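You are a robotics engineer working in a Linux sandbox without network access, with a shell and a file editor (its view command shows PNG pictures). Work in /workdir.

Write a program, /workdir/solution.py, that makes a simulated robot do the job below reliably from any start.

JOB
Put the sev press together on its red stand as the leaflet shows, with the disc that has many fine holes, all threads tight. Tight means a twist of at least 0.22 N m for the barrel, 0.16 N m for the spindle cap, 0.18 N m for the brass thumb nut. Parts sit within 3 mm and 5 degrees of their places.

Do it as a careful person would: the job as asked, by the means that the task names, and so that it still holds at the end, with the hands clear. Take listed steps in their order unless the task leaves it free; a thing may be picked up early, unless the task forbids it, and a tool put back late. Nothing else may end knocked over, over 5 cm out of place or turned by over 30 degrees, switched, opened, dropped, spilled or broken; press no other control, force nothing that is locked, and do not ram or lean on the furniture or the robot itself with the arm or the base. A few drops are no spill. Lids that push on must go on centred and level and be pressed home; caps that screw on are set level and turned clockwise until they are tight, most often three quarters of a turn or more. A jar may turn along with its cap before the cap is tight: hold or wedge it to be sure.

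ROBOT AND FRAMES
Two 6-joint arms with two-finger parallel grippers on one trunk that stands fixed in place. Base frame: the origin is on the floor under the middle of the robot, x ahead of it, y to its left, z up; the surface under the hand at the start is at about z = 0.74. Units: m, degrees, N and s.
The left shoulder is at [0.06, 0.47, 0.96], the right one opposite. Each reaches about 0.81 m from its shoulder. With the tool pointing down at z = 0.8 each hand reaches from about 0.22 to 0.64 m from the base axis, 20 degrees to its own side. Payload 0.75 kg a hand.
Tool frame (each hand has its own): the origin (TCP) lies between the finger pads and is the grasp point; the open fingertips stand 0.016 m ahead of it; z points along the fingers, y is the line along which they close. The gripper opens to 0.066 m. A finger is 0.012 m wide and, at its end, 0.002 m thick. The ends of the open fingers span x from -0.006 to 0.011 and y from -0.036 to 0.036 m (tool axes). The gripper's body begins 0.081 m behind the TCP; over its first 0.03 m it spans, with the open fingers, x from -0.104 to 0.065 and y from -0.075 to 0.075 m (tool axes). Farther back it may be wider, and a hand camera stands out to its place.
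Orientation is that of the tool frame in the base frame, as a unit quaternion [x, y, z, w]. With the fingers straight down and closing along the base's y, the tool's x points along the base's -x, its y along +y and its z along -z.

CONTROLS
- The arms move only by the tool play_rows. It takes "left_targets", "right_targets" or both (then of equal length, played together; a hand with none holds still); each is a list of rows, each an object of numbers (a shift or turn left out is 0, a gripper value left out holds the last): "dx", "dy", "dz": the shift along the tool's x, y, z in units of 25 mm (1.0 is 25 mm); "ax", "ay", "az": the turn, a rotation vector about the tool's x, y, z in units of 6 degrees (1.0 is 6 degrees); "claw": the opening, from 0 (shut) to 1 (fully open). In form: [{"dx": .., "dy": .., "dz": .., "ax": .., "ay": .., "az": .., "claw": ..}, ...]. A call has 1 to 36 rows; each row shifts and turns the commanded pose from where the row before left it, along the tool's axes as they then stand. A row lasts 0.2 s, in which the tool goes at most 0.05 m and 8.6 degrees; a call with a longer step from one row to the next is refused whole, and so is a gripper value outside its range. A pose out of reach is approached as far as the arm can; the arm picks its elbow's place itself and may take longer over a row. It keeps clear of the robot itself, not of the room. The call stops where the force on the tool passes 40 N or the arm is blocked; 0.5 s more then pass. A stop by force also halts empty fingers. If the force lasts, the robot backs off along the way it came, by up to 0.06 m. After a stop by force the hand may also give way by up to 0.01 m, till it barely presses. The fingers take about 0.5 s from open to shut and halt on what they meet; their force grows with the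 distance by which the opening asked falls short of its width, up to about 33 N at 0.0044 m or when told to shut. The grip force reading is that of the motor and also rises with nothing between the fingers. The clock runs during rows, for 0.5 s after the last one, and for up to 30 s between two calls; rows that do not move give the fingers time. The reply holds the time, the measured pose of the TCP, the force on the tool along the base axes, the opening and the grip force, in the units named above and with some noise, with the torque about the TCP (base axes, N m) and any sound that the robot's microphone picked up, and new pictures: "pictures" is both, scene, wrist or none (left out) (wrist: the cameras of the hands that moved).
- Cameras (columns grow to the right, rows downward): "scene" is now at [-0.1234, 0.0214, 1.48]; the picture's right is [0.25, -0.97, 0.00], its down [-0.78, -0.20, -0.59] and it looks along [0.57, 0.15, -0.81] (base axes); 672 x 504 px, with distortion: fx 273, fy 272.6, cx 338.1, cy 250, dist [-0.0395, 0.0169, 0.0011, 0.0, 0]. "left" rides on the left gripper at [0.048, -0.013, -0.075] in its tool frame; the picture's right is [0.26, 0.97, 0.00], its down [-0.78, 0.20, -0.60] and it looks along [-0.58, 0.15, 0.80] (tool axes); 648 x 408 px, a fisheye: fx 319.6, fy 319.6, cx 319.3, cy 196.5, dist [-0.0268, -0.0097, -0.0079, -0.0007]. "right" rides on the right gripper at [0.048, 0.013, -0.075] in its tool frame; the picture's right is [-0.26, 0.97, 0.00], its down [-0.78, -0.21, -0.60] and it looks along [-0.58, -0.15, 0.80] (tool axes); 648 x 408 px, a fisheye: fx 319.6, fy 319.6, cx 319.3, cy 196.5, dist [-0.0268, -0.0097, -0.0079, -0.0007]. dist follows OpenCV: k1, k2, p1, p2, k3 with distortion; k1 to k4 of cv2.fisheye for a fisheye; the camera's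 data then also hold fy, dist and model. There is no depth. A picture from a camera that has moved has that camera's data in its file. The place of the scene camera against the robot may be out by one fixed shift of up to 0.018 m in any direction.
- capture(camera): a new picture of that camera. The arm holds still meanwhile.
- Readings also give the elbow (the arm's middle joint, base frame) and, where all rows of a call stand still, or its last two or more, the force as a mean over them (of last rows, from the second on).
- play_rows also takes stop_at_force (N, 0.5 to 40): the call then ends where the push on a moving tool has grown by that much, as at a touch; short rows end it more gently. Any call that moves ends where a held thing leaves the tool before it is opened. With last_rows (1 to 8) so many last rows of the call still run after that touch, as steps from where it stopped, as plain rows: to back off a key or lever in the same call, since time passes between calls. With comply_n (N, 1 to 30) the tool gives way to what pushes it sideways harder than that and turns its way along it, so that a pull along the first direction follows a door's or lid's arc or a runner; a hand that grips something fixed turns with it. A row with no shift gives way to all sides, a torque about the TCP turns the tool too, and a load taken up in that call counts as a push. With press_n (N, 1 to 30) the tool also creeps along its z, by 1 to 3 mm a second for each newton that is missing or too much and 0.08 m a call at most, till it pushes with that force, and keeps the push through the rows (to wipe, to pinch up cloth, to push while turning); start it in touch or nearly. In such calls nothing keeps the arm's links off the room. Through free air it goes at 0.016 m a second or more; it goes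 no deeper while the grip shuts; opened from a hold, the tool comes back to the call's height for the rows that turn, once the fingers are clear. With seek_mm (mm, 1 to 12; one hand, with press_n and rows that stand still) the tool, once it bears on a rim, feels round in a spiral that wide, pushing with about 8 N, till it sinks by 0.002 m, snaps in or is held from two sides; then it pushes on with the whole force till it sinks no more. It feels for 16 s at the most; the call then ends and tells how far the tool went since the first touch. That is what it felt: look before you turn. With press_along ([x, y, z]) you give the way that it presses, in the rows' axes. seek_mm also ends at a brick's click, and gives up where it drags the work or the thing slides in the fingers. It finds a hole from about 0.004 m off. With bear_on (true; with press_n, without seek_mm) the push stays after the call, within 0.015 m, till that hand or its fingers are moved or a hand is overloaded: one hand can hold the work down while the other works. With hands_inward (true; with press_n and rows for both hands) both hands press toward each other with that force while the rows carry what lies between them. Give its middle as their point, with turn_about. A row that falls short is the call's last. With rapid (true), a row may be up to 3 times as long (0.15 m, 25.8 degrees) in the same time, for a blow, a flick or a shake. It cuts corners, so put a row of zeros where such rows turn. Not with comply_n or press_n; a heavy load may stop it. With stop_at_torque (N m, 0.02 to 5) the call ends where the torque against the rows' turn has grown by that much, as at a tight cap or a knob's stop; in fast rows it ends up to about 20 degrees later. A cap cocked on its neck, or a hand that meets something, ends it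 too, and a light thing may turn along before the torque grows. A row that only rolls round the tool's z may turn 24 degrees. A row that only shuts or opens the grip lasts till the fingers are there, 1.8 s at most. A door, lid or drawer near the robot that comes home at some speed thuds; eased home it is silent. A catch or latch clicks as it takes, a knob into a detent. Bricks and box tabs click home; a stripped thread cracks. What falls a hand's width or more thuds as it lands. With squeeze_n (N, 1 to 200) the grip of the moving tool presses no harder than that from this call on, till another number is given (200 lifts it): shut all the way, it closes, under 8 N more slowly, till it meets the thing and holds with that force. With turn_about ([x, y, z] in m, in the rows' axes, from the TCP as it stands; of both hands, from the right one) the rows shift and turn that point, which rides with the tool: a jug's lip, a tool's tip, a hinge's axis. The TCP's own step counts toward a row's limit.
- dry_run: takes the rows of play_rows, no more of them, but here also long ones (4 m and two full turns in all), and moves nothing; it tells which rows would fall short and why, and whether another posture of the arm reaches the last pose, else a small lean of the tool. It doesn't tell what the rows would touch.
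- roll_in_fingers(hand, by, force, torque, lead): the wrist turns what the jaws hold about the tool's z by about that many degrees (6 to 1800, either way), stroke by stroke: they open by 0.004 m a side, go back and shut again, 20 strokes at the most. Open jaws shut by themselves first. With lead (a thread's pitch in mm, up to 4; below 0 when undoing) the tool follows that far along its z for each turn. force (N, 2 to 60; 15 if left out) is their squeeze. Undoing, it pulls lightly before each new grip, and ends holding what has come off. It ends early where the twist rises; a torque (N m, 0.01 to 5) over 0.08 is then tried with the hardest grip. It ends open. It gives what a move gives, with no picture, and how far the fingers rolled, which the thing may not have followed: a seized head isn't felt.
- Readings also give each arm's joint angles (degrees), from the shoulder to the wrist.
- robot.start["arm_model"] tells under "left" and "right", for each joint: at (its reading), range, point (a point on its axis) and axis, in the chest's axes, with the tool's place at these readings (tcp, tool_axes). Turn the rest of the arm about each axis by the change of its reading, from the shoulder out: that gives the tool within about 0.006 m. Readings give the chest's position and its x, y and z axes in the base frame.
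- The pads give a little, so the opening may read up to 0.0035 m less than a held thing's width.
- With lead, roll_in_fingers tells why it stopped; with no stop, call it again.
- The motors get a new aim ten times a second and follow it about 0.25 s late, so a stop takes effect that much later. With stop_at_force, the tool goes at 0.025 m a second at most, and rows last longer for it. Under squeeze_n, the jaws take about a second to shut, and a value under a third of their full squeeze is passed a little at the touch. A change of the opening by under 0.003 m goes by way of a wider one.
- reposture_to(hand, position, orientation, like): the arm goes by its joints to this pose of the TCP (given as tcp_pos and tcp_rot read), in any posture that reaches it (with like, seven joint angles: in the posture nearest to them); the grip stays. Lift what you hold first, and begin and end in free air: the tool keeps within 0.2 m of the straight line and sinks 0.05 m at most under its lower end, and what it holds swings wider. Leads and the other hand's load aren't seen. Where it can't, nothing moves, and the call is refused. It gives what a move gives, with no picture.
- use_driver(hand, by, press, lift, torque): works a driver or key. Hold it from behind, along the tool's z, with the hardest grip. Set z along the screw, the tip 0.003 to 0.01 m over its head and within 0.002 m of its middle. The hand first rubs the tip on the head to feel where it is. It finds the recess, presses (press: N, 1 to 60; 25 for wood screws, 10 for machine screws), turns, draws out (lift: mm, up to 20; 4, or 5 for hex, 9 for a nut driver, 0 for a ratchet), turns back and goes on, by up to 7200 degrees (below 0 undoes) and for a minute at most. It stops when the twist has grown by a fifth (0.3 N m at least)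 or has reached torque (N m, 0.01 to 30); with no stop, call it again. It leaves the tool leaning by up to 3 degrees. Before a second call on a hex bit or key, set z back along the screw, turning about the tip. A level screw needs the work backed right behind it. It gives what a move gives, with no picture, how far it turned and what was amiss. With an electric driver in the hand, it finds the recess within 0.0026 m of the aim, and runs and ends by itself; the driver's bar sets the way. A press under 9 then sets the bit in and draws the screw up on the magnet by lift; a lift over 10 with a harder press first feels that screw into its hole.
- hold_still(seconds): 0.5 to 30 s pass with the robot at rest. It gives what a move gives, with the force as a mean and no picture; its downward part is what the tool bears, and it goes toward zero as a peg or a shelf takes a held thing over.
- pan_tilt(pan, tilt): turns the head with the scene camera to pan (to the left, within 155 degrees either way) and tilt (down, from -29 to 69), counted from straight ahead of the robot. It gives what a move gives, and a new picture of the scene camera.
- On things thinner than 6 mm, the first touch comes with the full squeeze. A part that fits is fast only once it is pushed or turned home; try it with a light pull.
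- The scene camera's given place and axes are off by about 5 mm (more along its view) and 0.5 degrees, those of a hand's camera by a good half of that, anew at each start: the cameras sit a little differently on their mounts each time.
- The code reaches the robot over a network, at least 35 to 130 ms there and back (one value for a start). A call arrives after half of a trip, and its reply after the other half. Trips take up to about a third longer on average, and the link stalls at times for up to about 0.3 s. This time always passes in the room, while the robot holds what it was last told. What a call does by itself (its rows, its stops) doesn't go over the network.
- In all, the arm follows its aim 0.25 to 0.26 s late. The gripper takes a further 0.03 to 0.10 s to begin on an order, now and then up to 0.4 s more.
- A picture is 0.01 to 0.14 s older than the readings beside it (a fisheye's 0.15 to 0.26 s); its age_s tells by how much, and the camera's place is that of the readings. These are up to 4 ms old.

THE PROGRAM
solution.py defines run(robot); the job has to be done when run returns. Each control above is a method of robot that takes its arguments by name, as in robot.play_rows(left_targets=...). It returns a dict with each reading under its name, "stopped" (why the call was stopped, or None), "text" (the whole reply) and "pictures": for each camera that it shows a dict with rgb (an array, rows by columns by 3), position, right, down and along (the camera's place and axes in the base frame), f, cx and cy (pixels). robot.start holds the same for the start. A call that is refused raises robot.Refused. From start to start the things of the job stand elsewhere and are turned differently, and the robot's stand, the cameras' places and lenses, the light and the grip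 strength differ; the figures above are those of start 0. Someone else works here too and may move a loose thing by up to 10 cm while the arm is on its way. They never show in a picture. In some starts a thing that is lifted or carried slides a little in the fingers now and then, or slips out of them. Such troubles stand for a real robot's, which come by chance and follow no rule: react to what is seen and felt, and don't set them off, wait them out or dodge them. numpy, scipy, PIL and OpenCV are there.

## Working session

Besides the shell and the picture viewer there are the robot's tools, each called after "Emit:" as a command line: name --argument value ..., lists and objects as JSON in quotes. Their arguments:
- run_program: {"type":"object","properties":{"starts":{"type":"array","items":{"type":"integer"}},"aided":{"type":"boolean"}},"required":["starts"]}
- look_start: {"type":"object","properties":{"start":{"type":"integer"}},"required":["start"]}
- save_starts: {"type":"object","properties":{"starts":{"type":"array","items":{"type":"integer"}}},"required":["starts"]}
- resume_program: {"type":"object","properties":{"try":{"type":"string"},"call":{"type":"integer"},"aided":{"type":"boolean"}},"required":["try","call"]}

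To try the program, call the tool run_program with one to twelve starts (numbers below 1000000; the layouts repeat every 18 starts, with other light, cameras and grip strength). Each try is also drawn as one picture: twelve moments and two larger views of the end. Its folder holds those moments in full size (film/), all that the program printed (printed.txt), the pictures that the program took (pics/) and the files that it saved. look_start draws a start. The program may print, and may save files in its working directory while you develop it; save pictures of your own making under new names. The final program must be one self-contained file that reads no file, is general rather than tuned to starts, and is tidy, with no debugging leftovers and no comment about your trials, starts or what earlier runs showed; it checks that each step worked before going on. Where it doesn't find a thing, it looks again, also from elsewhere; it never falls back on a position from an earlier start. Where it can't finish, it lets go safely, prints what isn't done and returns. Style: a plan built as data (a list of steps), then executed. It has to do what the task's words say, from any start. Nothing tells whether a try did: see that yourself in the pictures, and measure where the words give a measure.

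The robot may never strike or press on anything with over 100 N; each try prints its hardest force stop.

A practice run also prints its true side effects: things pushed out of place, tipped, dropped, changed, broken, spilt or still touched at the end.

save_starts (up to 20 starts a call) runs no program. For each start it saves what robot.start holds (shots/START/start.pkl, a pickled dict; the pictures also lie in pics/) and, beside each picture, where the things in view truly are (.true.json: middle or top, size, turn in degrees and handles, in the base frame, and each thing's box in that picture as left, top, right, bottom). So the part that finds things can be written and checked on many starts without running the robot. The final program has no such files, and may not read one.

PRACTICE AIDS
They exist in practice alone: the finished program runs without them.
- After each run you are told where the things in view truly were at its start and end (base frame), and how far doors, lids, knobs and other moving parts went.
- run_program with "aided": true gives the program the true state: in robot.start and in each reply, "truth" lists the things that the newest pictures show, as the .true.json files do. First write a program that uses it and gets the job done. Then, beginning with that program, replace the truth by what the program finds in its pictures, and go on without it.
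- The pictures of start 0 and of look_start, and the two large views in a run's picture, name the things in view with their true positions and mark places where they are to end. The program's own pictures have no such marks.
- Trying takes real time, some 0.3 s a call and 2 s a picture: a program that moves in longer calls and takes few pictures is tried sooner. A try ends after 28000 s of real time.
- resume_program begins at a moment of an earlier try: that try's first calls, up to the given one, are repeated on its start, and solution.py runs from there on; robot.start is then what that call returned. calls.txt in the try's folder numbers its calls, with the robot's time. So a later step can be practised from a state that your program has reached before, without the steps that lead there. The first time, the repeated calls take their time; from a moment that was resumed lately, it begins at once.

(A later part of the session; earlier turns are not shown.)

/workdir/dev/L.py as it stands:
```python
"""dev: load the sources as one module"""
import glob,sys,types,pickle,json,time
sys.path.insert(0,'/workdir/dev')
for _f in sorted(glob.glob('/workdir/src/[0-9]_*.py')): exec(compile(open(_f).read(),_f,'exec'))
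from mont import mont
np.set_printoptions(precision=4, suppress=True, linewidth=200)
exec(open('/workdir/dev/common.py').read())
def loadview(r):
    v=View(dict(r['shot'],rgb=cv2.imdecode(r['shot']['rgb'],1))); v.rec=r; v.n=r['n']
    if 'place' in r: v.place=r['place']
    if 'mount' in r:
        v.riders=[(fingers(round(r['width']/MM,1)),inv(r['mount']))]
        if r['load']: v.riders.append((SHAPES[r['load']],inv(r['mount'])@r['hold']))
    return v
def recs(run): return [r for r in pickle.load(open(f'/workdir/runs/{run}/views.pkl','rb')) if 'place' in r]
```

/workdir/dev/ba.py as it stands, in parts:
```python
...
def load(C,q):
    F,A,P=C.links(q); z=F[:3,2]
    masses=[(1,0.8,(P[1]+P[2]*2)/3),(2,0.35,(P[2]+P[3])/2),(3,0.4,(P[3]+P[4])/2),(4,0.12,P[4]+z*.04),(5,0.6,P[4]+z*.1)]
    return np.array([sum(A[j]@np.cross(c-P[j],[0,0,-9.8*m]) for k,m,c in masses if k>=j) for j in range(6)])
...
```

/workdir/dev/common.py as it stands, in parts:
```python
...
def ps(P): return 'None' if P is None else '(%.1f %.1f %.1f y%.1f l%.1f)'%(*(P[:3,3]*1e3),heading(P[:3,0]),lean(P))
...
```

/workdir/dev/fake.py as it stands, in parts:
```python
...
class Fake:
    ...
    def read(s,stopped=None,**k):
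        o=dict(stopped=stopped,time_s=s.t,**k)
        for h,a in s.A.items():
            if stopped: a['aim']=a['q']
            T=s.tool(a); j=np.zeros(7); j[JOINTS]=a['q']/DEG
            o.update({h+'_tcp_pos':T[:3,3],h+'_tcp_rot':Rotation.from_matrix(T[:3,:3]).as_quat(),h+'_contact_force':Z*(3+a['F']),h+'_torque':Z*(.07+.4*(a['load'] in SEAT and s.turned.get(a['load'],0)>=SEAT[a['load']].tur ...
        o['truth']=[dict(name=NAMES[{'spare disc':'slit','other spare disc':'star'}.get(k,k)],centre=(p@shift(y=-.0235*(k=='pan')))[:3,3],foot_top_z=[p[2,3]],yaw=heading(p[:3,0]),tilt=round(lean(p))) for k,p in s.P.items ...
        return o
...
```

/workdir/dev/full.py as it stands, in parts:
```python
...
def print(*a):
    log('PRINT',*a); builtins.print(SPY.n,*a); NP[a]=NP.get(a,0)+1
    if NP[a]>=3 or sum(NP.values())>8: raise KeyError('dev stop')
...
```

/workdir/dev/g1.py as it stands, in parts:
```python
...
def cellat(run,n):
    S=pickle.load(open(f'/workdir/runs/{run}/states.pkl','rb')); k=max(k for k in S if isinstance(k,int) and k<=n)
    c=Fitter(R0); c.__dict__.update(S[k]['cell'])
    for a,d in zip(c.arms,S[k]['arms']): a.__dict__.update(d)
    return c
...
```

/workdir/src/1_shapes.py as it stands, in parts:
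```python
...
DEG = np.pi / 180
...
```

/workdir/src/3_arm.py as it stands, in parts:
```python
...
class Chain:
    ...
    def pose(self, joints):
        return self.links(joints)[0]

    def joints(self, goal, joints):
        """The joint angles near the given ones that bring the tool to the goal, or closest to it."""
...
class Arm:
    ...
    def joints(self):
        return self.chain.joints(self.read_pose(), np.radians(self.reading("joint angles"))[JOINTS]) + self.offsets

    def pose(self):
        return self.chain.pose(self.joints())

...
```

```bash
cd /workdir && cat src/1_shapes.py
```

```text
"""Puts the sev press together on its red stand, in the order of the leaflet.

Things are found by fitting the edges of their known shapes to the pictures.
Poses are 4 x 4 matrices; shapes are written in millimetres, all else is in metres.
"""
from collections.abc import Callable
from contextlib import suppress
from dataclasses import dataclass
from functools import lru_cache
from itertools import cycle, product, takewhile

import cv2
import numpy as np
from numpy.linalg import inv, norm
from scipy.spatial import ConvexHull
from scipy.spatial.transform import Rotation

MM = 0.001
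DEG = np.pi / 180
TABLE = 0.74
X, Y, Z = np.eye(3)


# ---------------------------------------------------------------- poses

def frame(rotation, position):
    pose = np.eye(4)
    pose[:3, :3], pose[:3, 3] = rotation, position
    return pose


def shift(x=0.0, y=0.0, z=0.0):
    return frame(np.eye(3), (x, y, z))


def turn(axis, degrees):
    return frame(cv2.Rodrigues(axis * (degrees * DEG))[0], 0)


def nudged(pose, step):
    """The pose shifted by step[:3] and turned about its own origin by the rotation vector step[3:]."""
    return frame(cv2.Rodrigues(step[3:])[0] @ pose[:3, :3], pose[:3, 3] + step[:3])


def spun(pose, degrees):
    """The pose turned about the plumb line through its origin."""
    return nudged(pose, np.r_[0, 0, 0, Z * degrees * DEG])


def between(a, b):
    """The step that nudges pose a into pose b."""
    return np.r_[b[:3, 3] - a[:3, 3], Rotation.from_matrix(b[:3, :3] @ a[:3, :3].T).as_rotvec()]


def moved(pose, points):
    return points @ pose[:3, :3].T + pose[:3, 3]


def angle(a, b):
    return np.arctan2(norm(np.cross(a, b)), np.dot(a, b)) / DEG


def heading(vector):
    return np.arctan2(vector[1], vector[0]) / DEG


def lean(pose):
    return angle(pose[:3, 2], Z)


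def wrapped(degrees, period=360):
    return (degrees + period / 2) % period - period / 2


def ramp(value, low, high):
    return np.clip((value - low) / (high - low), 0, 1)


DOWN = turn(Y, 180)


# ---------------------------------------------------------------- shapes

class Solid:
    """A convex body of one stuff, perhaps with a convex hole."""

    def __init__(self, stuff, corners, hole=None):
        self.stuff = stuff
        self.hole = Solid(None, hole) if hole else None
        self.corners = np.array(corners, float) * MM
        hull = ConvexHull(self.corners)
        self.planes = hull.equations[np.unique(hull.equations.round(5), axis=0, return_index=True)[1]]
        face, corner = np.nonzero(hull.neighbors > np.arange(len(hull.simplices))[:, None])
        sides = np.stack([hull.equations[face], hull.equations[hull.neighbors[face, corner]]], 1)
        ends = np.stack([hull.simplices[face, (corner + k) % 3] for k in (1, 2)], 1)
        bend = (sides[:, 0, :3] * sides[:, 1, :3]).sum(1)
        real = bend < 0.9999
        self.sides, self.ends, self.sharp = sides[real], ends[real], bend[real] < 0.8

    def moved(self, pose):
        return Solid(self.stuff, *((moved(pose, body.corners) / MM).tolist() for body in (self, self.hole) if body))

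    def span(self, eye, rays):
        slope = rays @ self.planes[:, :3].T + 1e-15
        reach = -(self.planes[:, :3] @ eye + self.planes[:, 3]) / slope
        return np.where(slope < 0, reach, -np.inf).max(1), np.where(slope > 0, reach, np.inf).min(1)

    def depth(self, eye, rays):
        """How far each ray goes until it meets the body."""
        near, far = self.span(eye, rays)
        if self.hole:
            enters, leaves = self.hole.span(eye, rays)
            near = np.where((enters <= near + 1e-7) & (near < leaves), leaves + 1e-6, near)
        return np.where((near < far) & (near > 0), near, np.inf)

    def distance(self, points):
        outside = (points @ self.planes[:, :3].T + self.planes[:, 3]).max(1)
        if self.hole:
            walls = self.hole.planes[self.hole.planes[:, 2] < 0.99]
            outside = np.maximum(outside, -(points @ walls[:, :3].T + walls[:, 3]).max(1))
        return outside

    def edges(self, eye, gap):
        """Points about gap apart on the creases and the contour, the piece of edge at each, and whether it is a crease."""
        facing = self.sides[:, :, :3] @ eye + self.sides[:, :, 3] > 0
        shown = self.sharp | ((facing[:, 0] != facing[:, 1]) & (self.stuff is not None))
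        ends = self.ends[shown]
        start = self.corners[ends[:, 0]]
        along = self.corners[ends[:, 1]] - start
        count = np.maximum(1, np.round(norm(along, axis=1) / gap)).astype(int)
        edge = np.repeat(np.arange(len(count)), count)
        index = np.arange(count.sum()) - (np.cumsum(count) - count)[edge]
        piece = along[edge] / count[edge, None]
        return start[edge] + piece * (index[:, None] + 0.5), piece, self.sharp[shown][edge]


def lathe(*rings, sides=40, at=(0, 0)):
    """Corners of a turned or many-sided body from (width across flats, height) pairs."""
    around = np.arange(sides) * 2 * np.pi / sides
    scale = 0.5 / np.cos(np.pi / sides)
    return [(at[0] + width * scale * np.cos(a), at[1] + width * scale * np.sin(a), z)
            for width, z in rings for a in around]


def rod(width, low, high, **rest):
    return lathe((width, low), (width, high), **rest)


def box(length, width, low, high, at=(0, 0)):
    return [(at[0] + x * length, at[1] + y * width, z) for x, y, z in product((-.5, .5), (-.5, .5), (low, high))]


def rounded(length, width, *rings, at=(0, 0)):
    """Corners of a box that has the turned body of the rings at each of its upright edges."""
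    return [corner for x, y in product((-.5, .5), repeat=2)
            for corner in lathe(*rings, sides=12, at=(at[0] + x * length, at[1] + y * width))]


def slab(length, width, low, high, radius, at=(0, 0)):
    """Corners of a box with all its edges rounded."""
    cuts = [(2 * radius * np.cos(a) * np.cos(15 * DEG), radius * (1 - np.sin(a))) for a in np.arange(4) * 30 * DEG]
    rings = [(across, z) for across, inset in cuts for z in (low + inset, high - inset)]
    return rounded(length - 2 * radius, width - 2 * radius, *rings, at=at)


def tray(stuff):
    return Solid(stuff, rounded(222, 202, (24, 0), (27, 9.5)), rounded(222, 202, (21, 4), (22, 9.5)))


@lru_cache(maxsize=None)
def fingers(opening_mm):
    blade = [*product((-1, 8.9), (0, 2), [15.6]),
             (23.85, 7.6, -60), (23.85, 35.1, -60), (-28.3, 7.6, -60), (-28.3, 12, -60)]
    knuckle = [(x, y, z) for x, z, y in rod(13.5, 6, 26, sides=20, at=(23.4, -52.7))]
    root = list(product((-16, 26), (7, 27), (-60, -90)))
    return [Solid(stuff, (np.array(corners) + (0, opening_mm / 2, 0)) * (1, side, 1))
            for side in (-1, 1) for stuff, corners in (("finger", blade), ("finger", knuckle), ("unseen", root))]


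DISCS = ("disc", "spare disc", "other spare disc")
SHAPES = {
    "stand": [Solid("red", slab(150, 132, 1.5, 8, 2)), Solid("red", box(144, 80, 60, 66), rod(44, 60, 66)),
              Solid("red", rod(68.5, 66, 72, sides=6), rod(60, 66, 72, sides=6)),
              Solid("red", box(60, 6, 8, 18, at=(0, 55))),
              *(Solid("steel", rod(14, 8, 60, sides=16, at=(x, 0))) for x in (-62, 62))],
    "pan": [Solid("steel", lathe((91, 0), (101, 22)), lathe((89.6, 2.4), (97.6, 22))),
            Solid("dark", box(17.4, 48, 15, 22, at=(0, -74)))],
    "ring": [Solid("brass", rod(58, 4, 16, sides=6), rod(51.5, 4, 16)),
             Solid("brass", rod(58, 0, 4, sides=6), rod(40, 0, 4))],
    **dict.fromkeys(DISCS, [Solid("brass", rod(49, 0, 2))]),
    "barrel": [Solid("brass", rod(49.3, 0, 88), rod(44.5, 0, 88))],
    "piston": [Solid("steel", rod(43.3, 0, 7)), Solid("steel", rod(14, 7, 31.5, sides=20))],
    "cap": [Solid("brass", lathe((58, 0), (58, 15), (21, 16.6))), Solid("brass", rod(21, 16.6, 27, sides=20)),
            Solid("steel", rod(11, 27, 66.5, sides=16)), Solid("steel", rod(17.8, 66.5, 70, sides=20)),
            Solid("steel", box(7.8, 7.8, 70, 77)), Solid("steel", rod(5, 77, 87, sides=16))],
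    "handle": [Solid("brass", box(65.4, 19, 3.2, 10.8), box(9.5, 9.5, 3.2, 10.8)),
               *(Solid("wood", slab(29, 19.5, 0, 14, 4, at=(x, 0))) for x in (-47.3, 47.3))],
    "nut": [Solid("brass", lathe((26, 5), (26, 14), (10, 18), sides=28)),
            Solid("brass", rod(15.4, 0, 5, sides=20), rod(6.6, 0, 5, sides=16)), Solid("dark", rod(6.6, 0.1, 5, sides=16))],
    "leaflet": [Solid("paper", [(x, y, z) for x in (-210, 210) for y, z in ((-96, 0), (40, 265), (-92, 0))])],
    "green tray": [tray("green"), *(Solid("wood", rod(22, 4, 17.5, sides=12, at=(x, -72))) for x in (-78, 0, 78))],
    "grey tray": [tray("grey"), *(Solid("wood", box(8, 40, 4, 16, at=(x, -76))) for x in (-67, -23))],
}
BACK_STOP, PAN_HANDLE, SQUARE = 3, 1, 4  # places of these solids in their shapes


@dataclass(frozen=True)
class Part:
    """How a loose part lies and is handled. Lengths in mm, angles in degrees."""
    pinch: tuple          # where the fingers take it
    width: float          # how wide it is there
    falls: tuple = ()     # the leans at which it can come to rest when it isn't upright
    closings: tuple = ()  # turns at which the fingers can take it; none if it is round
    alike: int = 0        # turn after which it is the same again; 0 if it is round
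    thick: float = 0      # how thick it is, if it is taken by its faces when it stands on edge
    shows: float = 0.52   # the share of its outline that pictures show at the least


PARTS = {
    **dict.fromkeys(DISCS, Part((0, 0, 2), 49, shows=0.6)),
    "ring": Part((0, 0, 12), 58, (90, 180), tuple(range(0, 360, 60)), 60, 16),
    "barrel": Part((0, 0, 66), 50, (90,), shows=0.44),
    "cap": Part((0, 0, 9), 58, (110,)),
    "handle": Part((0, 0, 7.5), 19, (90,), (0, 180), 180, 7.6, shows=0.47),
    "pan": Part((0, -66, 17), 17.5, (), (90, 270), 360),
    "piston": Part((0, 0, 26), 14, (121,), shows=0.58),
    "nut": Part((0, 0, 10), 26, (43, 90, 180)),
}
```

```bash
cd /workdir && cat src/2_vision.py; cat dev/full.py dev/hook.py dev/common.py dev/lg.sh
```

```text
# ---------------------------------------------------------------- pictures

COLOURS = ("red", "brass", "wood", "dark", "green")


def sample(image, pixels):
    grid = pixels.reshape(len(pixels), -1, 2).astype(np.float32)
    return cv2.remap(image, grid, None, cv2.INTER_LINEAR).reshape(pixels.shape[:-1] + image.shape[2:])


def looks(rgb):
    """How much each colour looks like each stuff."""
    red, green, blue = np.moveaxis(np.log(rgb + 12), -1, 0)
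    warm, yellow = red - green, green - blue
    return {"red": ramp(warm - 1.2 * np.maximum(yellow, 0), 0.12, 0.4),
            "brass": ramp(yellow, 0.22, 0.5) * ramp(warm, -0.2, 0),
            "wood": ramp(warm, 0.1, 0.25) * ramp(-yellow, -0.7, -0.4) * ramp(yellow, 0, 0.1),
            "green": ramp(-warm, 0.08, 0.4),
            "dark": ramp(-rgb.max(-1), -110, -60),
            "finger": -(red + green) / 3}


def cast(scene, eye, points):
    """Depth and stuff of what is met first on the way from the eye to each point."""
    rays = (points - eye) / norm(points - eye, axis=1)[:, None]
    depths, stuffs = [np.full(len(points), 9.0)], [""]
    for shape, pose in scene:
        local_eye, local_rays = moved(inv(pose), eye), rays @ pose[:3, :3]
        depths += [solid.depth(local_eye, local_rays) for solid in shape]
        stuffs += [solid.stuff for solid in shape]
    return np.min(depths, 0), np.array(stuffs)[np.argmin(depths, 0)]


@dataclass
class Outline:
    """The edge points of a shape that a view should show, and where it does show them."""
    points: np.ndarray
    pixels: np.ndarray
    normals: np.ndarray
    stuffs: np.ndarray
    flanks: np.ndarray
    weights: np.ndarray
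    misses: np.ndarray = None
    strengths: np.ndarray = None

    def rises(self, stuff):
        """+1 where the stuff begins along the normal, -1 where it ends, else 0."""
        return (self.stuffs[1] == stuff) * 1.0 - (self.stuffs[0] == stuff)


class View:
    """A picture, the pose of its camera, and the shapes that ride in front of it."""

    def __init__(self, shot):
        self.place = frame(Rotation.from_matrix(np.c_[shot["right"], shot["down"], shot["along"]]).as_matrix(),
                           shot["position"])
        self.focal = np.array([shot["f"], shot.get("fy", shot["f"])])
        self.centre = np.array([shot["cx"], shot["cy"]])
        self.bend = shot.get("dist", [0] * 5)
        self.fisheye = shot.get("model") == "fisheye"
        self.read_place, self.arm, self.joints, self.riders, self.maps = self.place, None, None, [], {}
        rgb = shot["rgb"].astype(np.float32)
        gain = 180 / max(float(np.percentile(rgb[::4, ::4], 85)), 1)
        self.rgb, self.white = cv2.GaussianBlur(rgb, (0, 0), 0.7) * gain, 240 * gain

    def valid(self, pixels):
        inside = ((pixels >= 2) & (pixels <= np.array(self.rgb.shape[1::-1]) - 3)).all(-1)
        return inside & (norm(pixels - self.centre, axis=-1) < (0.995 if self.fisheye else 9) * self.focal[0])

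    def project(self, points):
        x, y, z = np.moveaxis(moved(inv(self.place), points), -1, 0)
        k = self.bend
        if self.fisheye:
            radius = np.hypot(x, y) + 1e-12
            slant = np.minimum(np.arctan2(radius, z), 1.4)
            square = slant * slant
            gain = slant * (1 + square * (k[0] + square * (k[1] + square * (k[2] + square * k[3])))) / radius
            x, y = x * gain, y * gain
        else:
            x, y = x / np.maximum(z, MM), y / np.maximum(z, MM)
            square = x * x + y * y
            gain = 1 + square * (k[0] + square * (k[1] + square * k[4])) + 2 * (k[2] * y + k[3] * x)
            x, y = x * gain + k[3] * square, y * gain + k[2] * square
        return np.stack([x, y], -1) * self.focal + self.centre

    def outline(self, shape, pose, others=(), alone=False):
        """The edges of the shape that nothing hides; None if there are hardly any."""
        eye, gap = self.place[:3, 3], 5
        local_eye = moved(inv(pose), eye)
        spacing = gap * norm(local_eye - shape[0].corners.mean(0)) / self.focal[0]
        edges = [body.edges(local_eye, spacing) for solid in shape for body in (solid, solid.hole) if body]
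        local, pieces, sharp = (np.concatenate(column) for column in zip(*edges))
        points, pieces = moved(pose, local), pieces @ pose[:3, :3].T
        distance = norm(points - eye, axis=1)
        across = np.cross(points - eye, pieces)
        across *= (distance / self.focal[0] / norm(across, axis=1))[:, None]
        scene = [(shape, pose), *others]
        scene += [(rider, self.place @ at) for rider, at in self.riders if rider is not shape and not alone]
        probes = np.vstack([points + pixels * across for pixels in (0, -0.15, 0.15, -4, 4)])
        depth, stuff = (result.reshape(5, -1) for result in cast(scene, eye, probes))
        pixels = self.project(points)
        tangents = self.project(points + pieces / 2) - self.project(points - pieces / 2)
        lengths = norm(tangents, axis=1) + 1e-9
        normals = tangents[:, ::-1] * (1, -1) / lengths[:, None]
        normals *= np.sign(((self.project(points + across) - pixels) * normals).sum(1))[:, None]
        border, ledge = stuff[1] != stuff[2], np.abs(depth[1] - depth[2]) > 12 * MM
        shown = (depth[0] > distance - 0.4 * MM) & self.valid(pixels) & (stuff != "unseen").all(0)
        if shape[0].stuff == "finger":
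            shown &= border
        else:
            crease = (stuff[3] == stuff[4]) & (np.abs(depth[3] - depth[4]) < 20 * MM)
            shown &= (stuff != "finger").all(0) & (border | crease | ledge)
        if shown.sum() < 8:
            return None
        mirrors = ~sharp & (stuff[1:3] == "brass").any(0)  # a polished flank takes the colour of what is behind it
        weights = np.minimum(lengths / gap, 1) * np.where(border & ~mirrors, 1, np.where(ledge & ~mirrors, 0.6, 0.3))
        return Outline(local[shown], pixels[shown], normals[shown], stuff[1:3, shown], stuff[3:, shown], weights[shown])

    def match(self, outline, reach):
        """Looks up to reach pixels across the outline for the edges of the picture."""
        steps = np.arange(-reach - 3, reach + 3.01, 0.5)
        line = outline.pixels[:, None] + steps[:, None] * outline.normals[:, None]
        along = outline.normals[:, None, ::-1] * (1.5, -1.5)
        colour = sum(sample(self.rgb, line + side * along) for side in (-1, 0, 1)) / 3
        valid = self.valid(line)
        slope = norm(colour[:, 8:-4] - colour[:, 4:-8], axis=2) / 2 * (valid[:, 12:] & valid[:, :-12])
        agreement, known = np.zeros_like(slope), np.zeros((len(slope), 1))
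        for stuff, share in looks(colour).items():
            rises = outline.rises(stuff)[:, None]
            agreement += rises * (share[:, 12:] - share[:, :-12])
            known += np.abs(rises)
        agreement = np.where(known > 0, np.clip(2 * agreement / np.maximum(known, 1), 0.1, 1), 0.5)
        peak = np.pad((slope[:, 1:-1] >= slope[:, :-2]) & (slope[:, 1:-1] > slope[:, 2:]), ((0, 0), (1, 1)))
        merit = peak * agreement * slope / (slope + 12) * np.exp(-0.5 * (steps[6:-6] / reach) ** 2)
        each, best = np.arange(len(slope)), np.clip(merit.argmax(1), 1, slope.shape[1] - 2)
        before, top, after = (slope[each, best + k] for k in (-1, 0, 1))
        fine = np.clip((before - after) / np.minimum(2 * (before - 2 * top + after), -1e-6), -0.5, 0.5)
        outline.misses = steps[6 + best] + fine / 2
        outline.strengths = merit[each, best] * (top > 2)
        return outline

    def hits(self, outline):
        """For each matched point, from 0 to 1: it lies on an edge, with the right colours on both sides."""
        colour = sample(self.rgb, np.stack([outline.pixels + side * outline.normals for side in (-4, 4)]))
        like = looks(colour)
        brass = np.max([2 * like["brass"], 0.6 * like["dark"], colour.max(2) > self.white], 0)
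        right = np.select([outline.flanks == stuff for stuff in ("brass", "dark", "wood", "red")],
                          [brass, 1.4 - 2 * like["green"], 1, 1], 1.5 - 1.5 * like["brass"]).clip(0, 1).prod(0)
        return right * ramp(-np.abs(outline.misses), -2, -0.8) * ramp(outline.strengths, 0.03, 0.15)

    def errors(self, outline, pose):
        """Pixels by which the shape, at this pose, lies off the edges that were matched."""
        return ((self.project(moved(pose, outline.points)) - outline.pixels) * outline.normals).sum(1) - outline.misses

    def free(self):
        """Mask of the pixels that show the room rather than the hand or its load."""
        mask = self.valid(np.dstack(np.indices(self.rgb.shape[:2])[::-1])).astype(np.float32)
        for shape, at in self.riders:
            for solid in shape:
                rim = self.project(moved(self.place @ at, solid.edges(inv(at)[:3, 3], 10 * MM)[0]))
                cv2.fillConvexPoly(mask, cv2.convexHull(rim.astype(np.int32)), 0)
        return cv2.erode(mask, np.ones((5, 5)))

    def cues(self, size):
        """Maps, size pixels to a cell, of what is free, of the edges' direction and of where each colour begins."""
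        if size not in self.maps:
            dx, dy = (cv2.Sobel(self.rgb, -1, *order, scale=0.125) for order in ((1, 0), (0, 1)))
            xx, yy, xy = (dx * dx).sum(2), (dy * dy).sum(2), (dx * dy).sum(2)
            energy = xx + yy + max(25, 10 * np.median(xx + yy))
            shares, free = looks(self.rgb), self.free()
            pairs = {"edge": [(xx - yy) / energy / 3, 2 * xy / energy / 3]}
            for stuff in COLOURS:
                pairs[stuff] = [cv2.Sobel(shares[stuff], -1, *order, scale=0.125) for order in ((1, 0), (0, 1))]
            gain = free[..., None] * (2.5 * (size ** 2 + 2) ** 0.5)
            maps = {"free": free, **{name: np.dstack(pair) * gain for name, pair in pairs.items()}}
            self.maps[size] = {name: cv2.GaussianBlur(layer, (0, 0), size)[::size, ::size].copy()
                               for name, layer in maps.items()}
        return self.maps[size]

    def scan(self, shape, pose, shifts, step):
        """How well the shape suits the picture at many shifts, which lie step apart, and how much of it shows."""
        outline = self.outline(shape, pose, alone=True)
        if not outline:
            return np.zeros((2, len(shifts)))
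        size = 2 if step * self.focal[0] < 6 * norm(pose[:3, 3] - self.place[:3, 3]) else 4
        total = np.cumsum(outline.weights / ((outline.normals @ outline.normals.T) ** 4 @ outline.weights))
        some = np.searchsorted(total, (np.arange(50) + 0.5) / 50 * total[-1])
        cells = self.project(moved(pose, outline.points[some]) + shifts[:, None]) / size
        x, y = outline.normals[some].T
        wanted = {"edge": np.c_[x * x - y * y, 2 * x * y]}
        wanted.update({stuff: np.c_[x, y] * outline.rises(stuff)[some, None] for stuff in COLOURS})
        merit = sum(np.einsum("spc,pc->s", sample(self.cues(size)[name], cells), cue)
                    for name, cue in wanted.items() if cue.any())
        return np.array([merit / len(some), sample(self.cues(size)["free"], cells).mean(1)])

    def sight(self, points):
        """How well the view shows the points: 0 if not at all, and the more the nearer they are."""
        free = sample(self.cues(4)["free"], self.project(points) / 4)
        return np.mean(free * ramp(-norm(points - self.place[:3, 3], axis=1), -0.6, -0.1))


def solve(errors, weights, guess, slack, tolerance):
    """Robust least squares; the unknowns are drawn toward zero as their slack tells."""
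    for _ in range(4):
        error = errors(guess)
        slopes = np.stack([(errors(guess + 1e-6 * unit) - error) / 1e-6 for unit in np.eye(len(guess))], 1)
        trust = weights / (1 + (error / tolerance) ** 2) ** 2
        stiffness = slopes.T @ (slopes * trust[:, None]) + np.diag(slack ** -2.0)
        guess = guess - np.linalg.solve(stiffness, slopes.T @ (trust * error) + guess / slack ** 2)
    return guess


def slack(level_mm, height_mm, tilt, yaw):
    return np.array([level_mm * MM, level_mm * MM, height_mm * MM, tilt * DEG, tilt * DEG, yaw * DEG])


def matches(views, shape, pose, reach, others=()):
    outlines = [(view, view.outline(shape, pose, others)) for view in views]
    return [(view, view.match(outline, reach)) for view, outline in outlines if outline]


def fit(views, shape, pose, leeway, reaches=(8, 5, 3, 2), others=()):
    """The pose near the given one at which the shape lies best on the pictures' edges."""
    step = np.zeros(6)
    for reach in reaches:
        found = matches(views, shape, nudged(pose, step), reach, others)
        if found:
            step = solve(lambda x: np.concatenate([view.errors(edges, nudged(pose, x)) for view, edges in found]),
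                         np.concatenate([edges.weights * edges.strengths for _, edges in found]),
                         step, leeway, max(1, reach / 3))
    return nudged(pose, step)


@dataclass
class Sighting:
    """A pose of a shape, the length of outline that should show, and the length that does."""
    pose: np.ndarray
    due: float = 0.0
    seen: float = 0.0

    @property
    def share(self):
        return self.seen / (self.due + 2)

    @property
    def evidence(self):
        return self.seen - 0.4 * self.due


def sighting(views, shape, pose, others=()):
    found = matches(views, shape, pose, 3, others)
    return Sighting(pose, sum(edges.weights.sum() for _, edges in found),
                    sum(edges.weights @ view.hits(edges) for view, edges in found))


def best_turn(views, shape, key, pose, yaws, others=()):
    """The pose turned about its own axis so that one solid of the shape, the key, shows best."""
    rest = shape[:key] + shape[key + 1:]
    return max((pose @ turn(Z, yaw) for yaw in yaws),
               key=lambda turned: sighting(views, [shape[key]], turned, [(rest, turned), *others]).share)


def grid(radius, step):
    side = np.arange(-round(radius / step), round(radius / step) + 1) * step
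    return np.array(list(product(side, side, [0])))


def peaks(views, shape, poses, shifts, step):
    """Each pose at the shift that suits the pictures best, with its merit."""
    for pose in poses:
        merit, shown = sum(view.scan(shape, pose, shifts, step) for view in views)
        merit = merit / (shown + 0.7)
        yield merit.max(), shift(*shifts[merit.argmax()]) @ pose


def likeliest(rated, count):
    """The best poses of those rated, no two of them alike."""
    chosen = []
    for _, pose in sorted(rated, key=lambda peak: -peak[0]):
        if len(chosen) < count and all(np.abs(between(pose, other) / slack(6, 3, 18, 18)).max() > 1 for other in chosen):
            chosen.append(pose)
    return chosen


def search(views, shape, poses, radius, step, leeway, count=4, others=()):
    """The best sighting of the shape within the radius of any of the poses."""
    fits = [fit(views, shape, pose, leeway, others=others)
            for pose in likeliest(peaks(views, shape, poses, grid(radius, step), step), count)]
    return max((sighting(views, shape, pose, others) for pose in fits), key=lambda found: found.share)
import builtins
def TP(k):
    k={'spare disc':'slit','other spare disc':'star'}.get(k,k)
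    return tp(k)
def trel(k):
    if tp('stand') is None or TP(k) is None: return '?'
    return ps(inv(tp('stand'))@TP(k))[:-6]+' t%s)'%SPY.truth[NAMES.get(k,'slit disc')].get('tilt')
def mrel(c,P): return ps(inv(c.places['stand'])@P)
def wrap(cls,name,after=None,before=None):
    f=getattr(cls,name)
    def g(s,*a,**k):
        b=None
        try: b=before(s,*a,**k) if before else None
        except Exception as e: log('HOOKERR',name,repr(e))
        t=time.process_time()
        try: r=f(s,*a,**k)
        finally: CPU[name]=CPU.get(name,0)+time.process_time()-t
        try:
            if after: after(s,r,b,*a,**k)
        except Exception as e: log('HOOKERR',name,repr(e))
        return r
    setattr(cls,name,g)
CPU={}; LAST={}
_search=search
def search(*a,**k): LAST['f']=r=_search(*a,**k); return r
def note(views,name,pose):
    for v in views: v.rec.setdefault('items',[]).append((name,pose))
NP={}
def print(*a):
    log('PRINT',*a); builtins.print(SPY.n,*a); NP[a]=NP.get(a,0)+1
    if NP[a]>=3 or sum(NP.values())>8: raise KeyError('dev stop')
wrap(Cell,'calibrate',lambda c,r,b:(log('CAL',r,[(a.offsets/DEG).round(1) for a in c.arms],ds(tp('stand'),c.places['stand'])),mark(c,'cal0')))
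wrap(Finder,'survey',lambda c,r,b:b and (log('SURVEY',[k for k in PARTS if k not in c.places],' '.join(k+ds(c.places['stand']@inv(tp('stand'))@TP(k),p)[:-1].split('|')[0] for k,p in c.places.items() if TP(k) is not None)),mark(c,'cal')),lambda c:not PARTS.keys()<=c.places.keys())
wrap(Finder,'seek',lambda c,r,b,name,views,tiles,*a:(log('seek',name,len(views),len(tiles),'%.2f/%.0f'%(r.share,r.evidence),mrel(c,r.pose),'true',trel(name)),len(views)<4 and note(views,name,r.pose)))
wrap(Finder,'confirm',lambda c,r,b,name,v:(log('confirm',name,'%.2f'%LAST['f'].share,ds(b,c.places[name])),note([v],name,c.places[name])),lambda c,name,v:c.places[name])
wrap(Finder,'put_down',lambda c,r,b,name,p:norm(between(b,p)[:2])>.008 and log('MOVED',name,ds(b,p)),lambda c,name,p:c.places[name])
wrap(Finder,'find_press',lambda c,r,b,views,h,o=(),widely=0:(log('press',len(views),(lambda s:'%.2f/%.0f %s'%(s.share,s.due,ds(b,c.places['stand'])))(sighting(views,S:=c.press(c.places['stand']),P:=fit(views,S,c.places['stand'],FIRM,(3,2),o),o)),'true',ps(tp('stand'))),[note(views,k,P@inv(c.places['stand'])@c.places[k]) for k in ['stand',*c.mounted]]),lambda c,*a,**k:c.places['stand'])
wrap(Handler,'hover',None,lambda c,g,*a:log('PICK',g.arm.side,g.name,'tilt',g.kind,'eff %.2f'%g.effort,'open %.0f'%(g.opening*1e3),ps(c.places[g.name])))
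def _cl(c,v,h,a):
    P=v.place@inv(a.mount)@a.hold; note([v],a.load,P)
    log('inhand',a.load,ds(h,a.hold),'%.2f'%support([v],SHAPES[a.load],P),mrel(c,P),'true',trel(a.load),'w',a.reading('width'))
wrap(Handler,'check_load',_cl,lambda c,a:a.hold)
wrap(Handler,'advance',lambda c,r,b,a,tool,*x:log('advance left %.1f'%r,ds(tool,a.pose()),'P %.1f'%a.push(),trel(a.load) if a.load else ''))
wrap(Handler,'lay_down',None,lambda c,a,g:log('LAY',a.side,a.load,ps(g)))
wrap(Fitter,'twist',lambda c,r,b,step,by:log('twist %.0f'%c.turned[step.part],bool(r),mrel(c,c.worker.pose()@c.worker.hold),'P %.1f'%c.worker.push(),'T %.2f'%c.worker.torque(),'true',trel(step.part),ps(tp('stand'))))
wrap(Fitter,'measure',lambda c,r,b,step:(note(r[1],step.part,r[0].pose),log('MEASURE',step.part,'%.2f/%.0f'%(r[0].share,r[0].due),mrel(c,r[0].pose),'true',trel(step.part),holes(r[1],r[0].pose) if step.part=='disc' else '')))
wrap(Fitter,'bring_over',None,lambda c,step,ch:step.part=='handle' and (log('SQUARE',mrel(c,c.places['cap']),trel('cap')),note(LAST['v'],'cap',c.places['cap'])))
def _y(k): return '%d'%SPY.truth[NAMES[k]]['yaw'] if NAMES[k] in SPY.truth else '?'
UNDER={'barrel':'ring','cap':'barrel','nut':'cap','handle':'cap'}
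def _rel(k): return '%d'%wrapped(int(_y(k))-int(_y(UNDER[k]))) if '?' not in _y(k)+_y(UNDER[k]) else '?'
wrap(Fitter,'wind_up',lambda c,r,b,t:log('WOUND',c.worker.load,'%.0f'%c.turned[c.worker.load],'%.2f'%r,'idle %.2f'%np.median(c.worker.idle_torques[-15:]),'l%.0f g%.0f dw%.1f'%(lean(c.worker.pose()@DOWN),c.worker.reading('grasp_force'),1e3*(c.worker.reading('width')-c.worker.width)),'s'+_y('stand'),*LAST.pop('w')),lambda c,t:LAST.update(w=[]))
wrap(Fitter,'square_up',lambda c,r,b,t:log('SQUARED',*LAST.pop('w')),lambda c,t:LAST.update(w=[]))
wrap(Fitter,'nudge_round',lambda c,r,b,d:LAST['w'].append('%.0f:%s'%(r*100,_rel(c.worker.load))))
wrap(Finder,'close_views',lambda c,r,*a,**k:LAST.update(v=r))
wrap(Fitter,'carry_out',lambda c,r,b,step:mark(c,step.part))
for _n in ('way_in','stroke','best_laying','grips','review','travel','from_above'): wrap(Fitter,_n)
_run=run
@devrun
def run(robot):
    try: _run(robot)
    finally:
import builtins,pickle,time,traceback,os
np.set_printoptions(precision=4, suppress=True, linewidth=200)
cv2.setNumThreads(1)
import ctypes
    for _n in ('openblas_set_num_threads','scipy_openblas_set_num_threads64_','scipy_openblas_set_num_threads','openblas_set_num_threads64_'):
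        try: getattr(ctypes.CDLL(_l),_n)(1)
        except Exception: pass
class Spy:
    def __init__(s,r):
        s._r=r; s.start=r.start; s.Refused=r.Refused; s.n=0; s.truth={t['name']:t for t in r.start.get('truth',[])}; s.calls=[]; s.t=0
    def __getattr__(s,k):
        f=getattr(s._r,k)
        def g(**a):
            s.n+=1; t0=time.time(); o=f(**a); REAL[k]=REAL.get(k,0)+np.array([1,time.time()-t0])
            for t in o.get('truth') or []: s.truth[t['name']]=t
            s.t=o.get('time_s',s.t)
            s.calls.append((s.n,k,a,{k:v for k,v in o.items() if k not in('pictures',)}))
            if o.get('stopped'): log('  stopped:',o['stopped'])
            for key in o:
                if key not in s.start and key not in('taken','stopped','text','truth') and 'mean force' not in key and 'allow' not in key and 'stop' not in key: log('  +',key,o[key])
            return o
        return g
SPY=None; REAL={}; VIEWS=[]; T0=time.time()
def log(*a):
    with open('log.txt','a') as f: builtins.print('%d %.0fs'%(SPY.n,SPY.t),*a,file=f)
def tp(k): return tpose(list(SPY.truth.values()),k)
_vi=View.__init__
def _init(s,shot):
    _vi(s,shot); s.rec=dict(shot=dict(shot,rgb=cv2.imencode('.png',shot['rgb'])[1]),n=SPY.n if SPY else 0,truth=list(SPY.truth.values()) if SPY else None); VIEWS.append(s.rec)
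View.__init__=_init
_pl=Arm.placed
def _placed(s,v):
    _pl(s,v); v.rec.update(place=v.place,side=s.side,mount=s.mount)
    if 'width' not in v.rec: v.rec.update(width=s.reading('width'),load=s.load,hold=s.hold)
    return v
Arm.placed=_placed
_ov=Cell.overview
def _overview(s,*a,**k):
    v=_ov(s,*a,**k); v.rec.update(place=v.place,side='scene'); return v
Cell.overview=_overview
def state(c): return dict(arms=[{k:v for k,v in a.__dict__.items() if k not in('robot','readings','chain')} for a in c.arms],model=c.readings['arm_model'],cell={k:v for k,v in c.__dict__.items() if k not in('robot','readings','arms','left','right','worker','swerves')})
STATES={}
def mark(c,tag):
    STATES[tag]=STATES[SPY.n]=pickle.loads(pickle.dumps(state(c))); log('MARK',tag)
def restore(robot,path,tag,cls):
    st=pickle.load(open(f'/workdir/runs/{path}/states.pkl','rb'))[tag]
    robot.start=dict(robot.start); robot.start.update(robot.hold_still(seconds=0.5)); robot.start['arm_model']=st['model']
    robot.start['pictures']=pickle.load(open('/workdir/shots/0/start.pkl','rb'))['pictures']
    c=cls(robot); c.__dict__.update(st['cell'])
    for a,d in zip(c.arms,st['arms']): a.__dict__.update(d)
    return c
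def devrun(body):
    def run(robot):
        global SPY
        SPY=Spy(robot)
        try: body(SPY)
        except Exception: log(traceback.format_exc()); builtins.print(traceback.format_exc()[-300:])
        log('END cpu %.0f real %.0f'%(time.process_time(),time.time()-T0),{k:v.round().tolist() for k,v in REAL.items()})
        pickle.dump(VIEWS,open('views.pkl','wb')); pickle.dump(STATES,open('states.pkl','wb')); pickle.dump(SPY.calls,open('calls.pkl','wb'))
    return run
NAMES={'stand':'press stand','pan':'catch pan','ring':'six-sided ring','disc':'fine-holed disc','barrel':'barrel','piston':'piston','cap':'spindle cap','handle':'cross handle','nut':'brass thumb nut','leaflet':'leaflet','grey tray':'grey tray','green tray':'green tray','slit':'slit disc','star':'star disc'}
def tpose(truth,k):
    t=[t for t in truth if t['name']==NAMES[k]]
    if not t: return None
    t=t[0]; P=shift(*t['centre'][:2],t['foot_top_z'][0])@turn(Z,t['yaw'])
    if k=='pan': P=P@shift(y=.0235)
    return P
def draw(view,items,sc=2,crop=None,text=None,others=()):
    im=cv2.resize(np.clip(view.rgb,0,255).astype(np.uint8)[:,:,::-1],None,fx=sc,fy=sc,interpolation=cv2.INTER_CUBIC)
    C=[]
    for shape,pose in items:
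        o=view.outline(shape,pose,others)
        if not o: C.append(view.project(pose[:3,3])[None]); continue
        view.match(o,3); C.append(o.pixels)
        for p,off,w in zip(o.pixels,o.misses,o.strengths):
            cv2.circle(im,tuple((((p+.5)*sc-.5)*16).astype(int)),14,(0,255,0) if abs(off)<1 and w>0.03 else (255,0,255),-1,cv2.LINE_AA,4)
    if crop:
        c=C[0]; c=(c.min(0)+c.max(0))/2*sc
        im=cv2.getRectSubPix(im,crop,tuple(map(float,np.clip(c.round(),0,np.array(im.shape[1::-1])-1))))
    im=im[::-1,::-1].copy() if view.fisheye else im
    if text: cv2.putText(im,text,(3,13),0,0.45,(0,0,0),3); cv2.putText(im,text,(3,13),0,0.45,(0,255,255),1)
    return im
def ps(P): return 'None' if P is None else '(%.1f %.1f %.1f y%.1f l%.1f)'%(*(P[:3,3]*1e3),heading(P[:3,0]),lean(P))
def ds(a,b):
    if a is None or b is None: return 'None'
    e=between(a,b); return '[%.1f %.1f %.1f | %.1f %.1f %.1f]'%(*(e[:3]*1e3),*(e[3:]/DEG))
def support(views,shape,pose,others=()): return sighting(views,shape,pose,others).share
#!/bin/bash
# lg.sh run lo hi [width]
awk -v a=$2 -v b=$3 '$1+0>=a && $1+0<=b' /workdir/runs/$1/log.txt | sed 's/ 740.0 / /; s/ l0.0)/)/g; s/\.0\([] ]\)/\1/g; s/False //; s/^\([0-9]*\) [0-9]*s /\1 /; s/-0 /0 /g; s/ 0\./ ./g; s/-0\./-./g; s/stopped in row//' | cut -c1-${4:-140}
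```

```bash
cd /workdir && ls runs | tail -8 && dev/lg.sh 018_start48 195 225 200; cat dev/show.py; cat dev/g1.py
```

```text
018_start40
018_start47
018_start48
018_start52
fake12
fake2
fake4
fake5
197 seek barrel 2 1 .49/13 (158.4 28.1 3.5 y87.0) true (159.7 28.4 4 y75 t0)
197 PICK left barrel tilt (-30, 0) eff 1.32 open 64 (447.4 -100.8 743.2 y-5.9)
200 confirm barrel .57 [-.7 -1.3 .4 | 0 0 -1.6]
202 confirm barrel .57 [0.3 .2 .2 | 0 0 2]
209 advance left -.6 [-.9 .9 -1.4 | .4 .1 0] P 3.1 
215 inhand barrel [-.5 .4 -.3 | 0 0 1.2] .51 (153.5 22.9 13.2 y86.6 l2.2) true (154.9 24.1 12 y75 t2) w .049
215 LAY left barrel (555 345 y54.1)
216   stopped:  3 (left hand): the force on the tool passed its limit at 40 N (the readings are from after the stop); the commanded pose is now the measured one
216 PRINT Trouble: the left arm was stopped on its way:  3 (left hand): the force on the tool passed its limit at 40 N (the readings are from after the stop); the commanded pose is now the measured on
216 LAY left barrel (555 345 y53.5)
217   stopped:  4 (left hand): the force on the tool passed its limit at 40 N (the readings are from after the stop); the commanded pose is now the measured one
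217 PRINT Trouble: the left arm was stopped on its way:  4 (left hand): the force on the tool passed its limit at 40 N (the readings are from after the stop); the commanded pose is now the measured on
217 LAY left barrel (555 345 y53.7)
218   stopped:  3 (left hand): the force on the tool passed its limit at 40 N (the readings are from after the stop); the commanded pose is now the measured one
218 PRINT Trouble: the left arm was stopped on its way:  3 (left hand): the force on the tool passed its limit at 40 N (the readings are from after the stop); the commanded pose is now the measured on
218 LAY left barrel (555 345 y53.5)
219   stopped:  4 (left hand): the force on the tool passed its limit at 40 N (the readings are from after the stop); the commanded pose is now the measured one
219 PRINT Trouble: the left arm was stopped on its way:  4 (left hand): the force on the tool passed its limit at 40 N (the readings are from after the stop); the commanded pose is now the measured on
219 LAY left barrel (555 345 y53.5)
220   stopped:  3 (left hand): the force on the tool passed its limit at 40 N (the readings are from after the stop); the commanded pose is now the measured one
220 PRINT Trouble: the left arm was stopped on its way:  3 (left hand): the force on the tool passed its limit at 40 N (the readings are from after the stop); the commanded pose is now the measured on
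220 FINAL pan(0.2 .5 8 y0 t0) ring(-.1 1 66 y-60 t0) disc(-1.1 .9 70 y55 t0) barrel(131 2.9 5 y77 t19) piston(411.8 14.6 0 y-39 t0) cap(253.4 18.3 4 y-73 t0) handle(360.6 -116.3 4 y159 t5) nut(126.8 -
220 CPU {'travel': 5, 'calibrate': 21, 'put_down': 0, 'review': 5, 'seek': 67, 'survey': 60, 'close_views': 2, 'find_press': 9, 'way_in': 4, 'grips': 7, 'hover': 0, 'confirm': 1, 'advance': 0, 'check_
220 Traceback (most recent call last):
220 END cpu 150 real 603 {'play_rows': [153.0, 235], 'pan_tilt': [1.0, 2], 'capture': [66.0, 77]}
"""show.py run:n[,n..] ... : draws the noted items on the views taken at these calls"""
exec(open('/workdir/dev/L.py').read())
import os
ims=[]; W=int(os.environ.get('W',500)); SC=float(os.environ.get('SC',2)); COLS=int(os.environ.get('COLS',3)); only=os.environ.get('ONLY')
for a in sys.argv[1:]:
    run,ns=a.split(':'); R=recs(run)
    for n in ns.split(','):
        lo,hi=(int(x) for x in (n.split('-')*2)[:2])
        for r in R:
            if lo<=r['n']<=hi:
                v=loadview(r); its={}
                for k,p in r.get('items',[]): its.setdefault(k,p)
                if only: its={k:p for k,p in its.items() if k in only}
                it=[(SHAPES[k],p) for k,p in its.items()]
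                im=draw(v,it,SC,(W,W) if it else None,f"{run[4:]} {r['n']}",it)
                if not it: im=cv2.resize(im,(W,W*im.shape[0]//im.shape[1])); im=np.vstack([im,np.zeros((W-len(im),W,3),np.uint8)])
                ims.append(im)
ims+=[ims[0]*0]*(-len(ims)%COLS)
cv2.imwrite('/tmp/s.png',np.vstack([np.hstack(ims[i:i+COLS]) for i in range(0,len(ims),COLS)]))
"""re-run close seeks offline"""
exec(open('/workdir/dev/mock.py').read().split("if __name__")[0]) if 0 else exec(open('/workdir/dev/L.py').read())
class R0: start=pickle.load(open('/workdir/shots/0/start.pkl','rb'))
def cellat(run,n):
    S=pickle.load(open(f'/workdir/runs/{run}/states.pkl','rb')); k=max(k for k in S if isinstance(k,int) and k<=n)
    c=Fitter(R0); c.__dict__.update(S[k]['cell'])
    for a,d in zip(c.arms,S[k]['arms']): a.__dict__.update(d)
    return c
def lines(run,key): return [l.split() for l in open(f'/workdir/runs/{run}/log.txt') if key in l]
RUNS=sorted(d.split('/')[-2] for d in glob.glob('/workdir/runs/0*/states.pkl') if d.split('/')[-2]>='014')
```

```bash
cd /workdir && export OPENBLAS_NUM_THREADS=1 && cat > /tmp/a.py <<'E'
exec(open('/workdir/dev/g1.py').read())
run='018_start48'
C=pickle.load(open(f'/workdir/runs/{run}/calls.pkl','rb'))
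c=cellat(run,215)
a=c.left
for n,k,args,o in C:
    if 203<=n<=220:
        c.readings.update(o)
        T={t['name']:t for t in o.get('truth') or []}
        rows=args.get('left_targets',[])
        print(n,k,len(rows),ps(a.pose()),np.round(o['left_contact_force']),o['left_width'],np.round(a.joints()/DEG,1),[ (T[x]['centre'],T[x]['foot_top_z']) for x in T if x in('barrel',)])
        if n in (214,216):
            for r in rows[:6]: print('    ',{k:round(v,2) for k,v in r.items()})
print({k:ps(v) for k,v in c.places.items()})
print([ (t['name'],t['centre'],t['yaw']) for t in C[214][3]['truth']])
E
python3 /tmp/a.py; W=600 SC=1.4 COLS=2 python3 dev/show.py 018_start48:202,215
```

```text
203 play_rows 2 (434.3 -83.7 850.4 y127.6 l150.3) [-14.  22.   2.] 0.0656 [56.6 53.6 49.1 -2.8 47.7  5.4] [([0.448, -0.102, 0.788], [0.744, 0.832])]
204 play_rows 1 (435.3 -84.2 851.0 y129.6 l149.8) [-7. 12.  2.] 0.0656 [56.9 53.7 49.  -4.6 47.5  8.7] [([0.448, -0.102, 0.788], [0.744, 0.832])]
205 play_rows 1 (434.5 -85.0 851.1 y129.3 l149.8) [-7. 11.  2.] 0.0656 [56.9 53.7 48.9 -4.2 47.5  8.1] [([0.448, -0.102, 0.788], [0.744, 0.832])]
206 play_rows 2 (439.5 -92.5 834.3 y129.4 l150.1) [-18.  29.   0.] 0.0656 [56.9 57.9 43.8 -4.3 48.6  8.3] [([0.448, -0.102, 0.788], [0.744, 0.832])]
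207 play_rows 1 (442.1 -95.0 829.8 y129.7 l150.4) [-18.  30.   2.] 0.0656 [56.9 59.8 40.9 -4.4 50.   8.5] [([0.448, -0.102, 0.788], [0.744, 0.832])]
208 play_rows 1 (444.2 -98.8 827.9 y129.4 l149.1) [-2.  4.  5.] 0.0656 [56.9 60.3 40.8 -4.3 48.3  8.2] [([0.448, -0.102, 0.788], [0.744, 0.832])]
209 play_rows 1 (443.6 -97.9 820.7 y129.5 l150.4) [-19.  30.   1.] 0.0656 [56.9 61.7 38.9 -4.3 50.1  8.2] [([0.448, -0.102, 0.788], [0.744, 0.832])]
210 play_rows 1 (445.4 -99.7 823.7 y129.4 l149.7) [-4.  7.  3.] 0.0656 [56.8 61.7 38.5 -4.2 49.7  8.1] [([0.448, -0.102, 0.788], [0.744, 0.832])]
211 play_rows 1 (445.3 -100.2 823.5 y129.4 l149.6) [ 4. -7.  4.] 0.0656 [56.8 61.7 38.6 -4.  49.5  7.9] [([0.448, -0.102, 0.788], [0.744, 0.832])]
212 play_rows 1 (444.1 -98.7 822.2 y129.9 l150.2) [-1.  2.  2.] 0.0656 [56.9 61.8 38.6 -4.2 50.1  8.6] [([0.448, -0.102, 0.788], [0.744, 0.832])]
213 play_rows 2 (443.6 -98.1 821.0 y129.9 l150.3) [ 0. -0.  3.] 0.049 [56.9 61.6 39.  -4.2 49.9  8.6] [([0.448, -0.102, 0.788], [0.744, 0.832])]
214 play_rows 5 (440.3 -93.8 829.8 y129.7 l152.4) [  8. -13. -15.] 0.049 [56.9 61.3 37.4 -3.9 54.   8.1] [([0.444, -0.097, 0.797], [0.752, 0.842])]
     {'dx': -1.01, 'dy': 0.03, 'dz': -1.28, 'ax': 0.03, 'ay': -0.43, 'az': -0.03}
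     {'dx': -0.2, 'dy': 0.02, 'dz': -0.34, 'ax': -0.01, 'ay': -0.0, 'az': -0.01}
     {'dx': -0.2, 'dy': 0.02, 'dz': -0.34, 'ax': -0.01, 'ay': -0.0, 'az': -0.01}
     {'dx': 0.0}
     {'dx': 0.0}Traceback (most recent call last):
  File "/tmp/a.py", line 11, in <module>
    print(n,k,len(rows),ps(a.pose()),np.round(o['left_contact_force']),o['left_width'],np.round(a.joints()/DEG,1),[ (T[x]['centre'],T[x]['foot_top_z']) for x in T if x in('barrel',)])
                                              ~^^^^^^^^^^^^^^^^^^^^^^
KeyError: 'left_contact_force'
```

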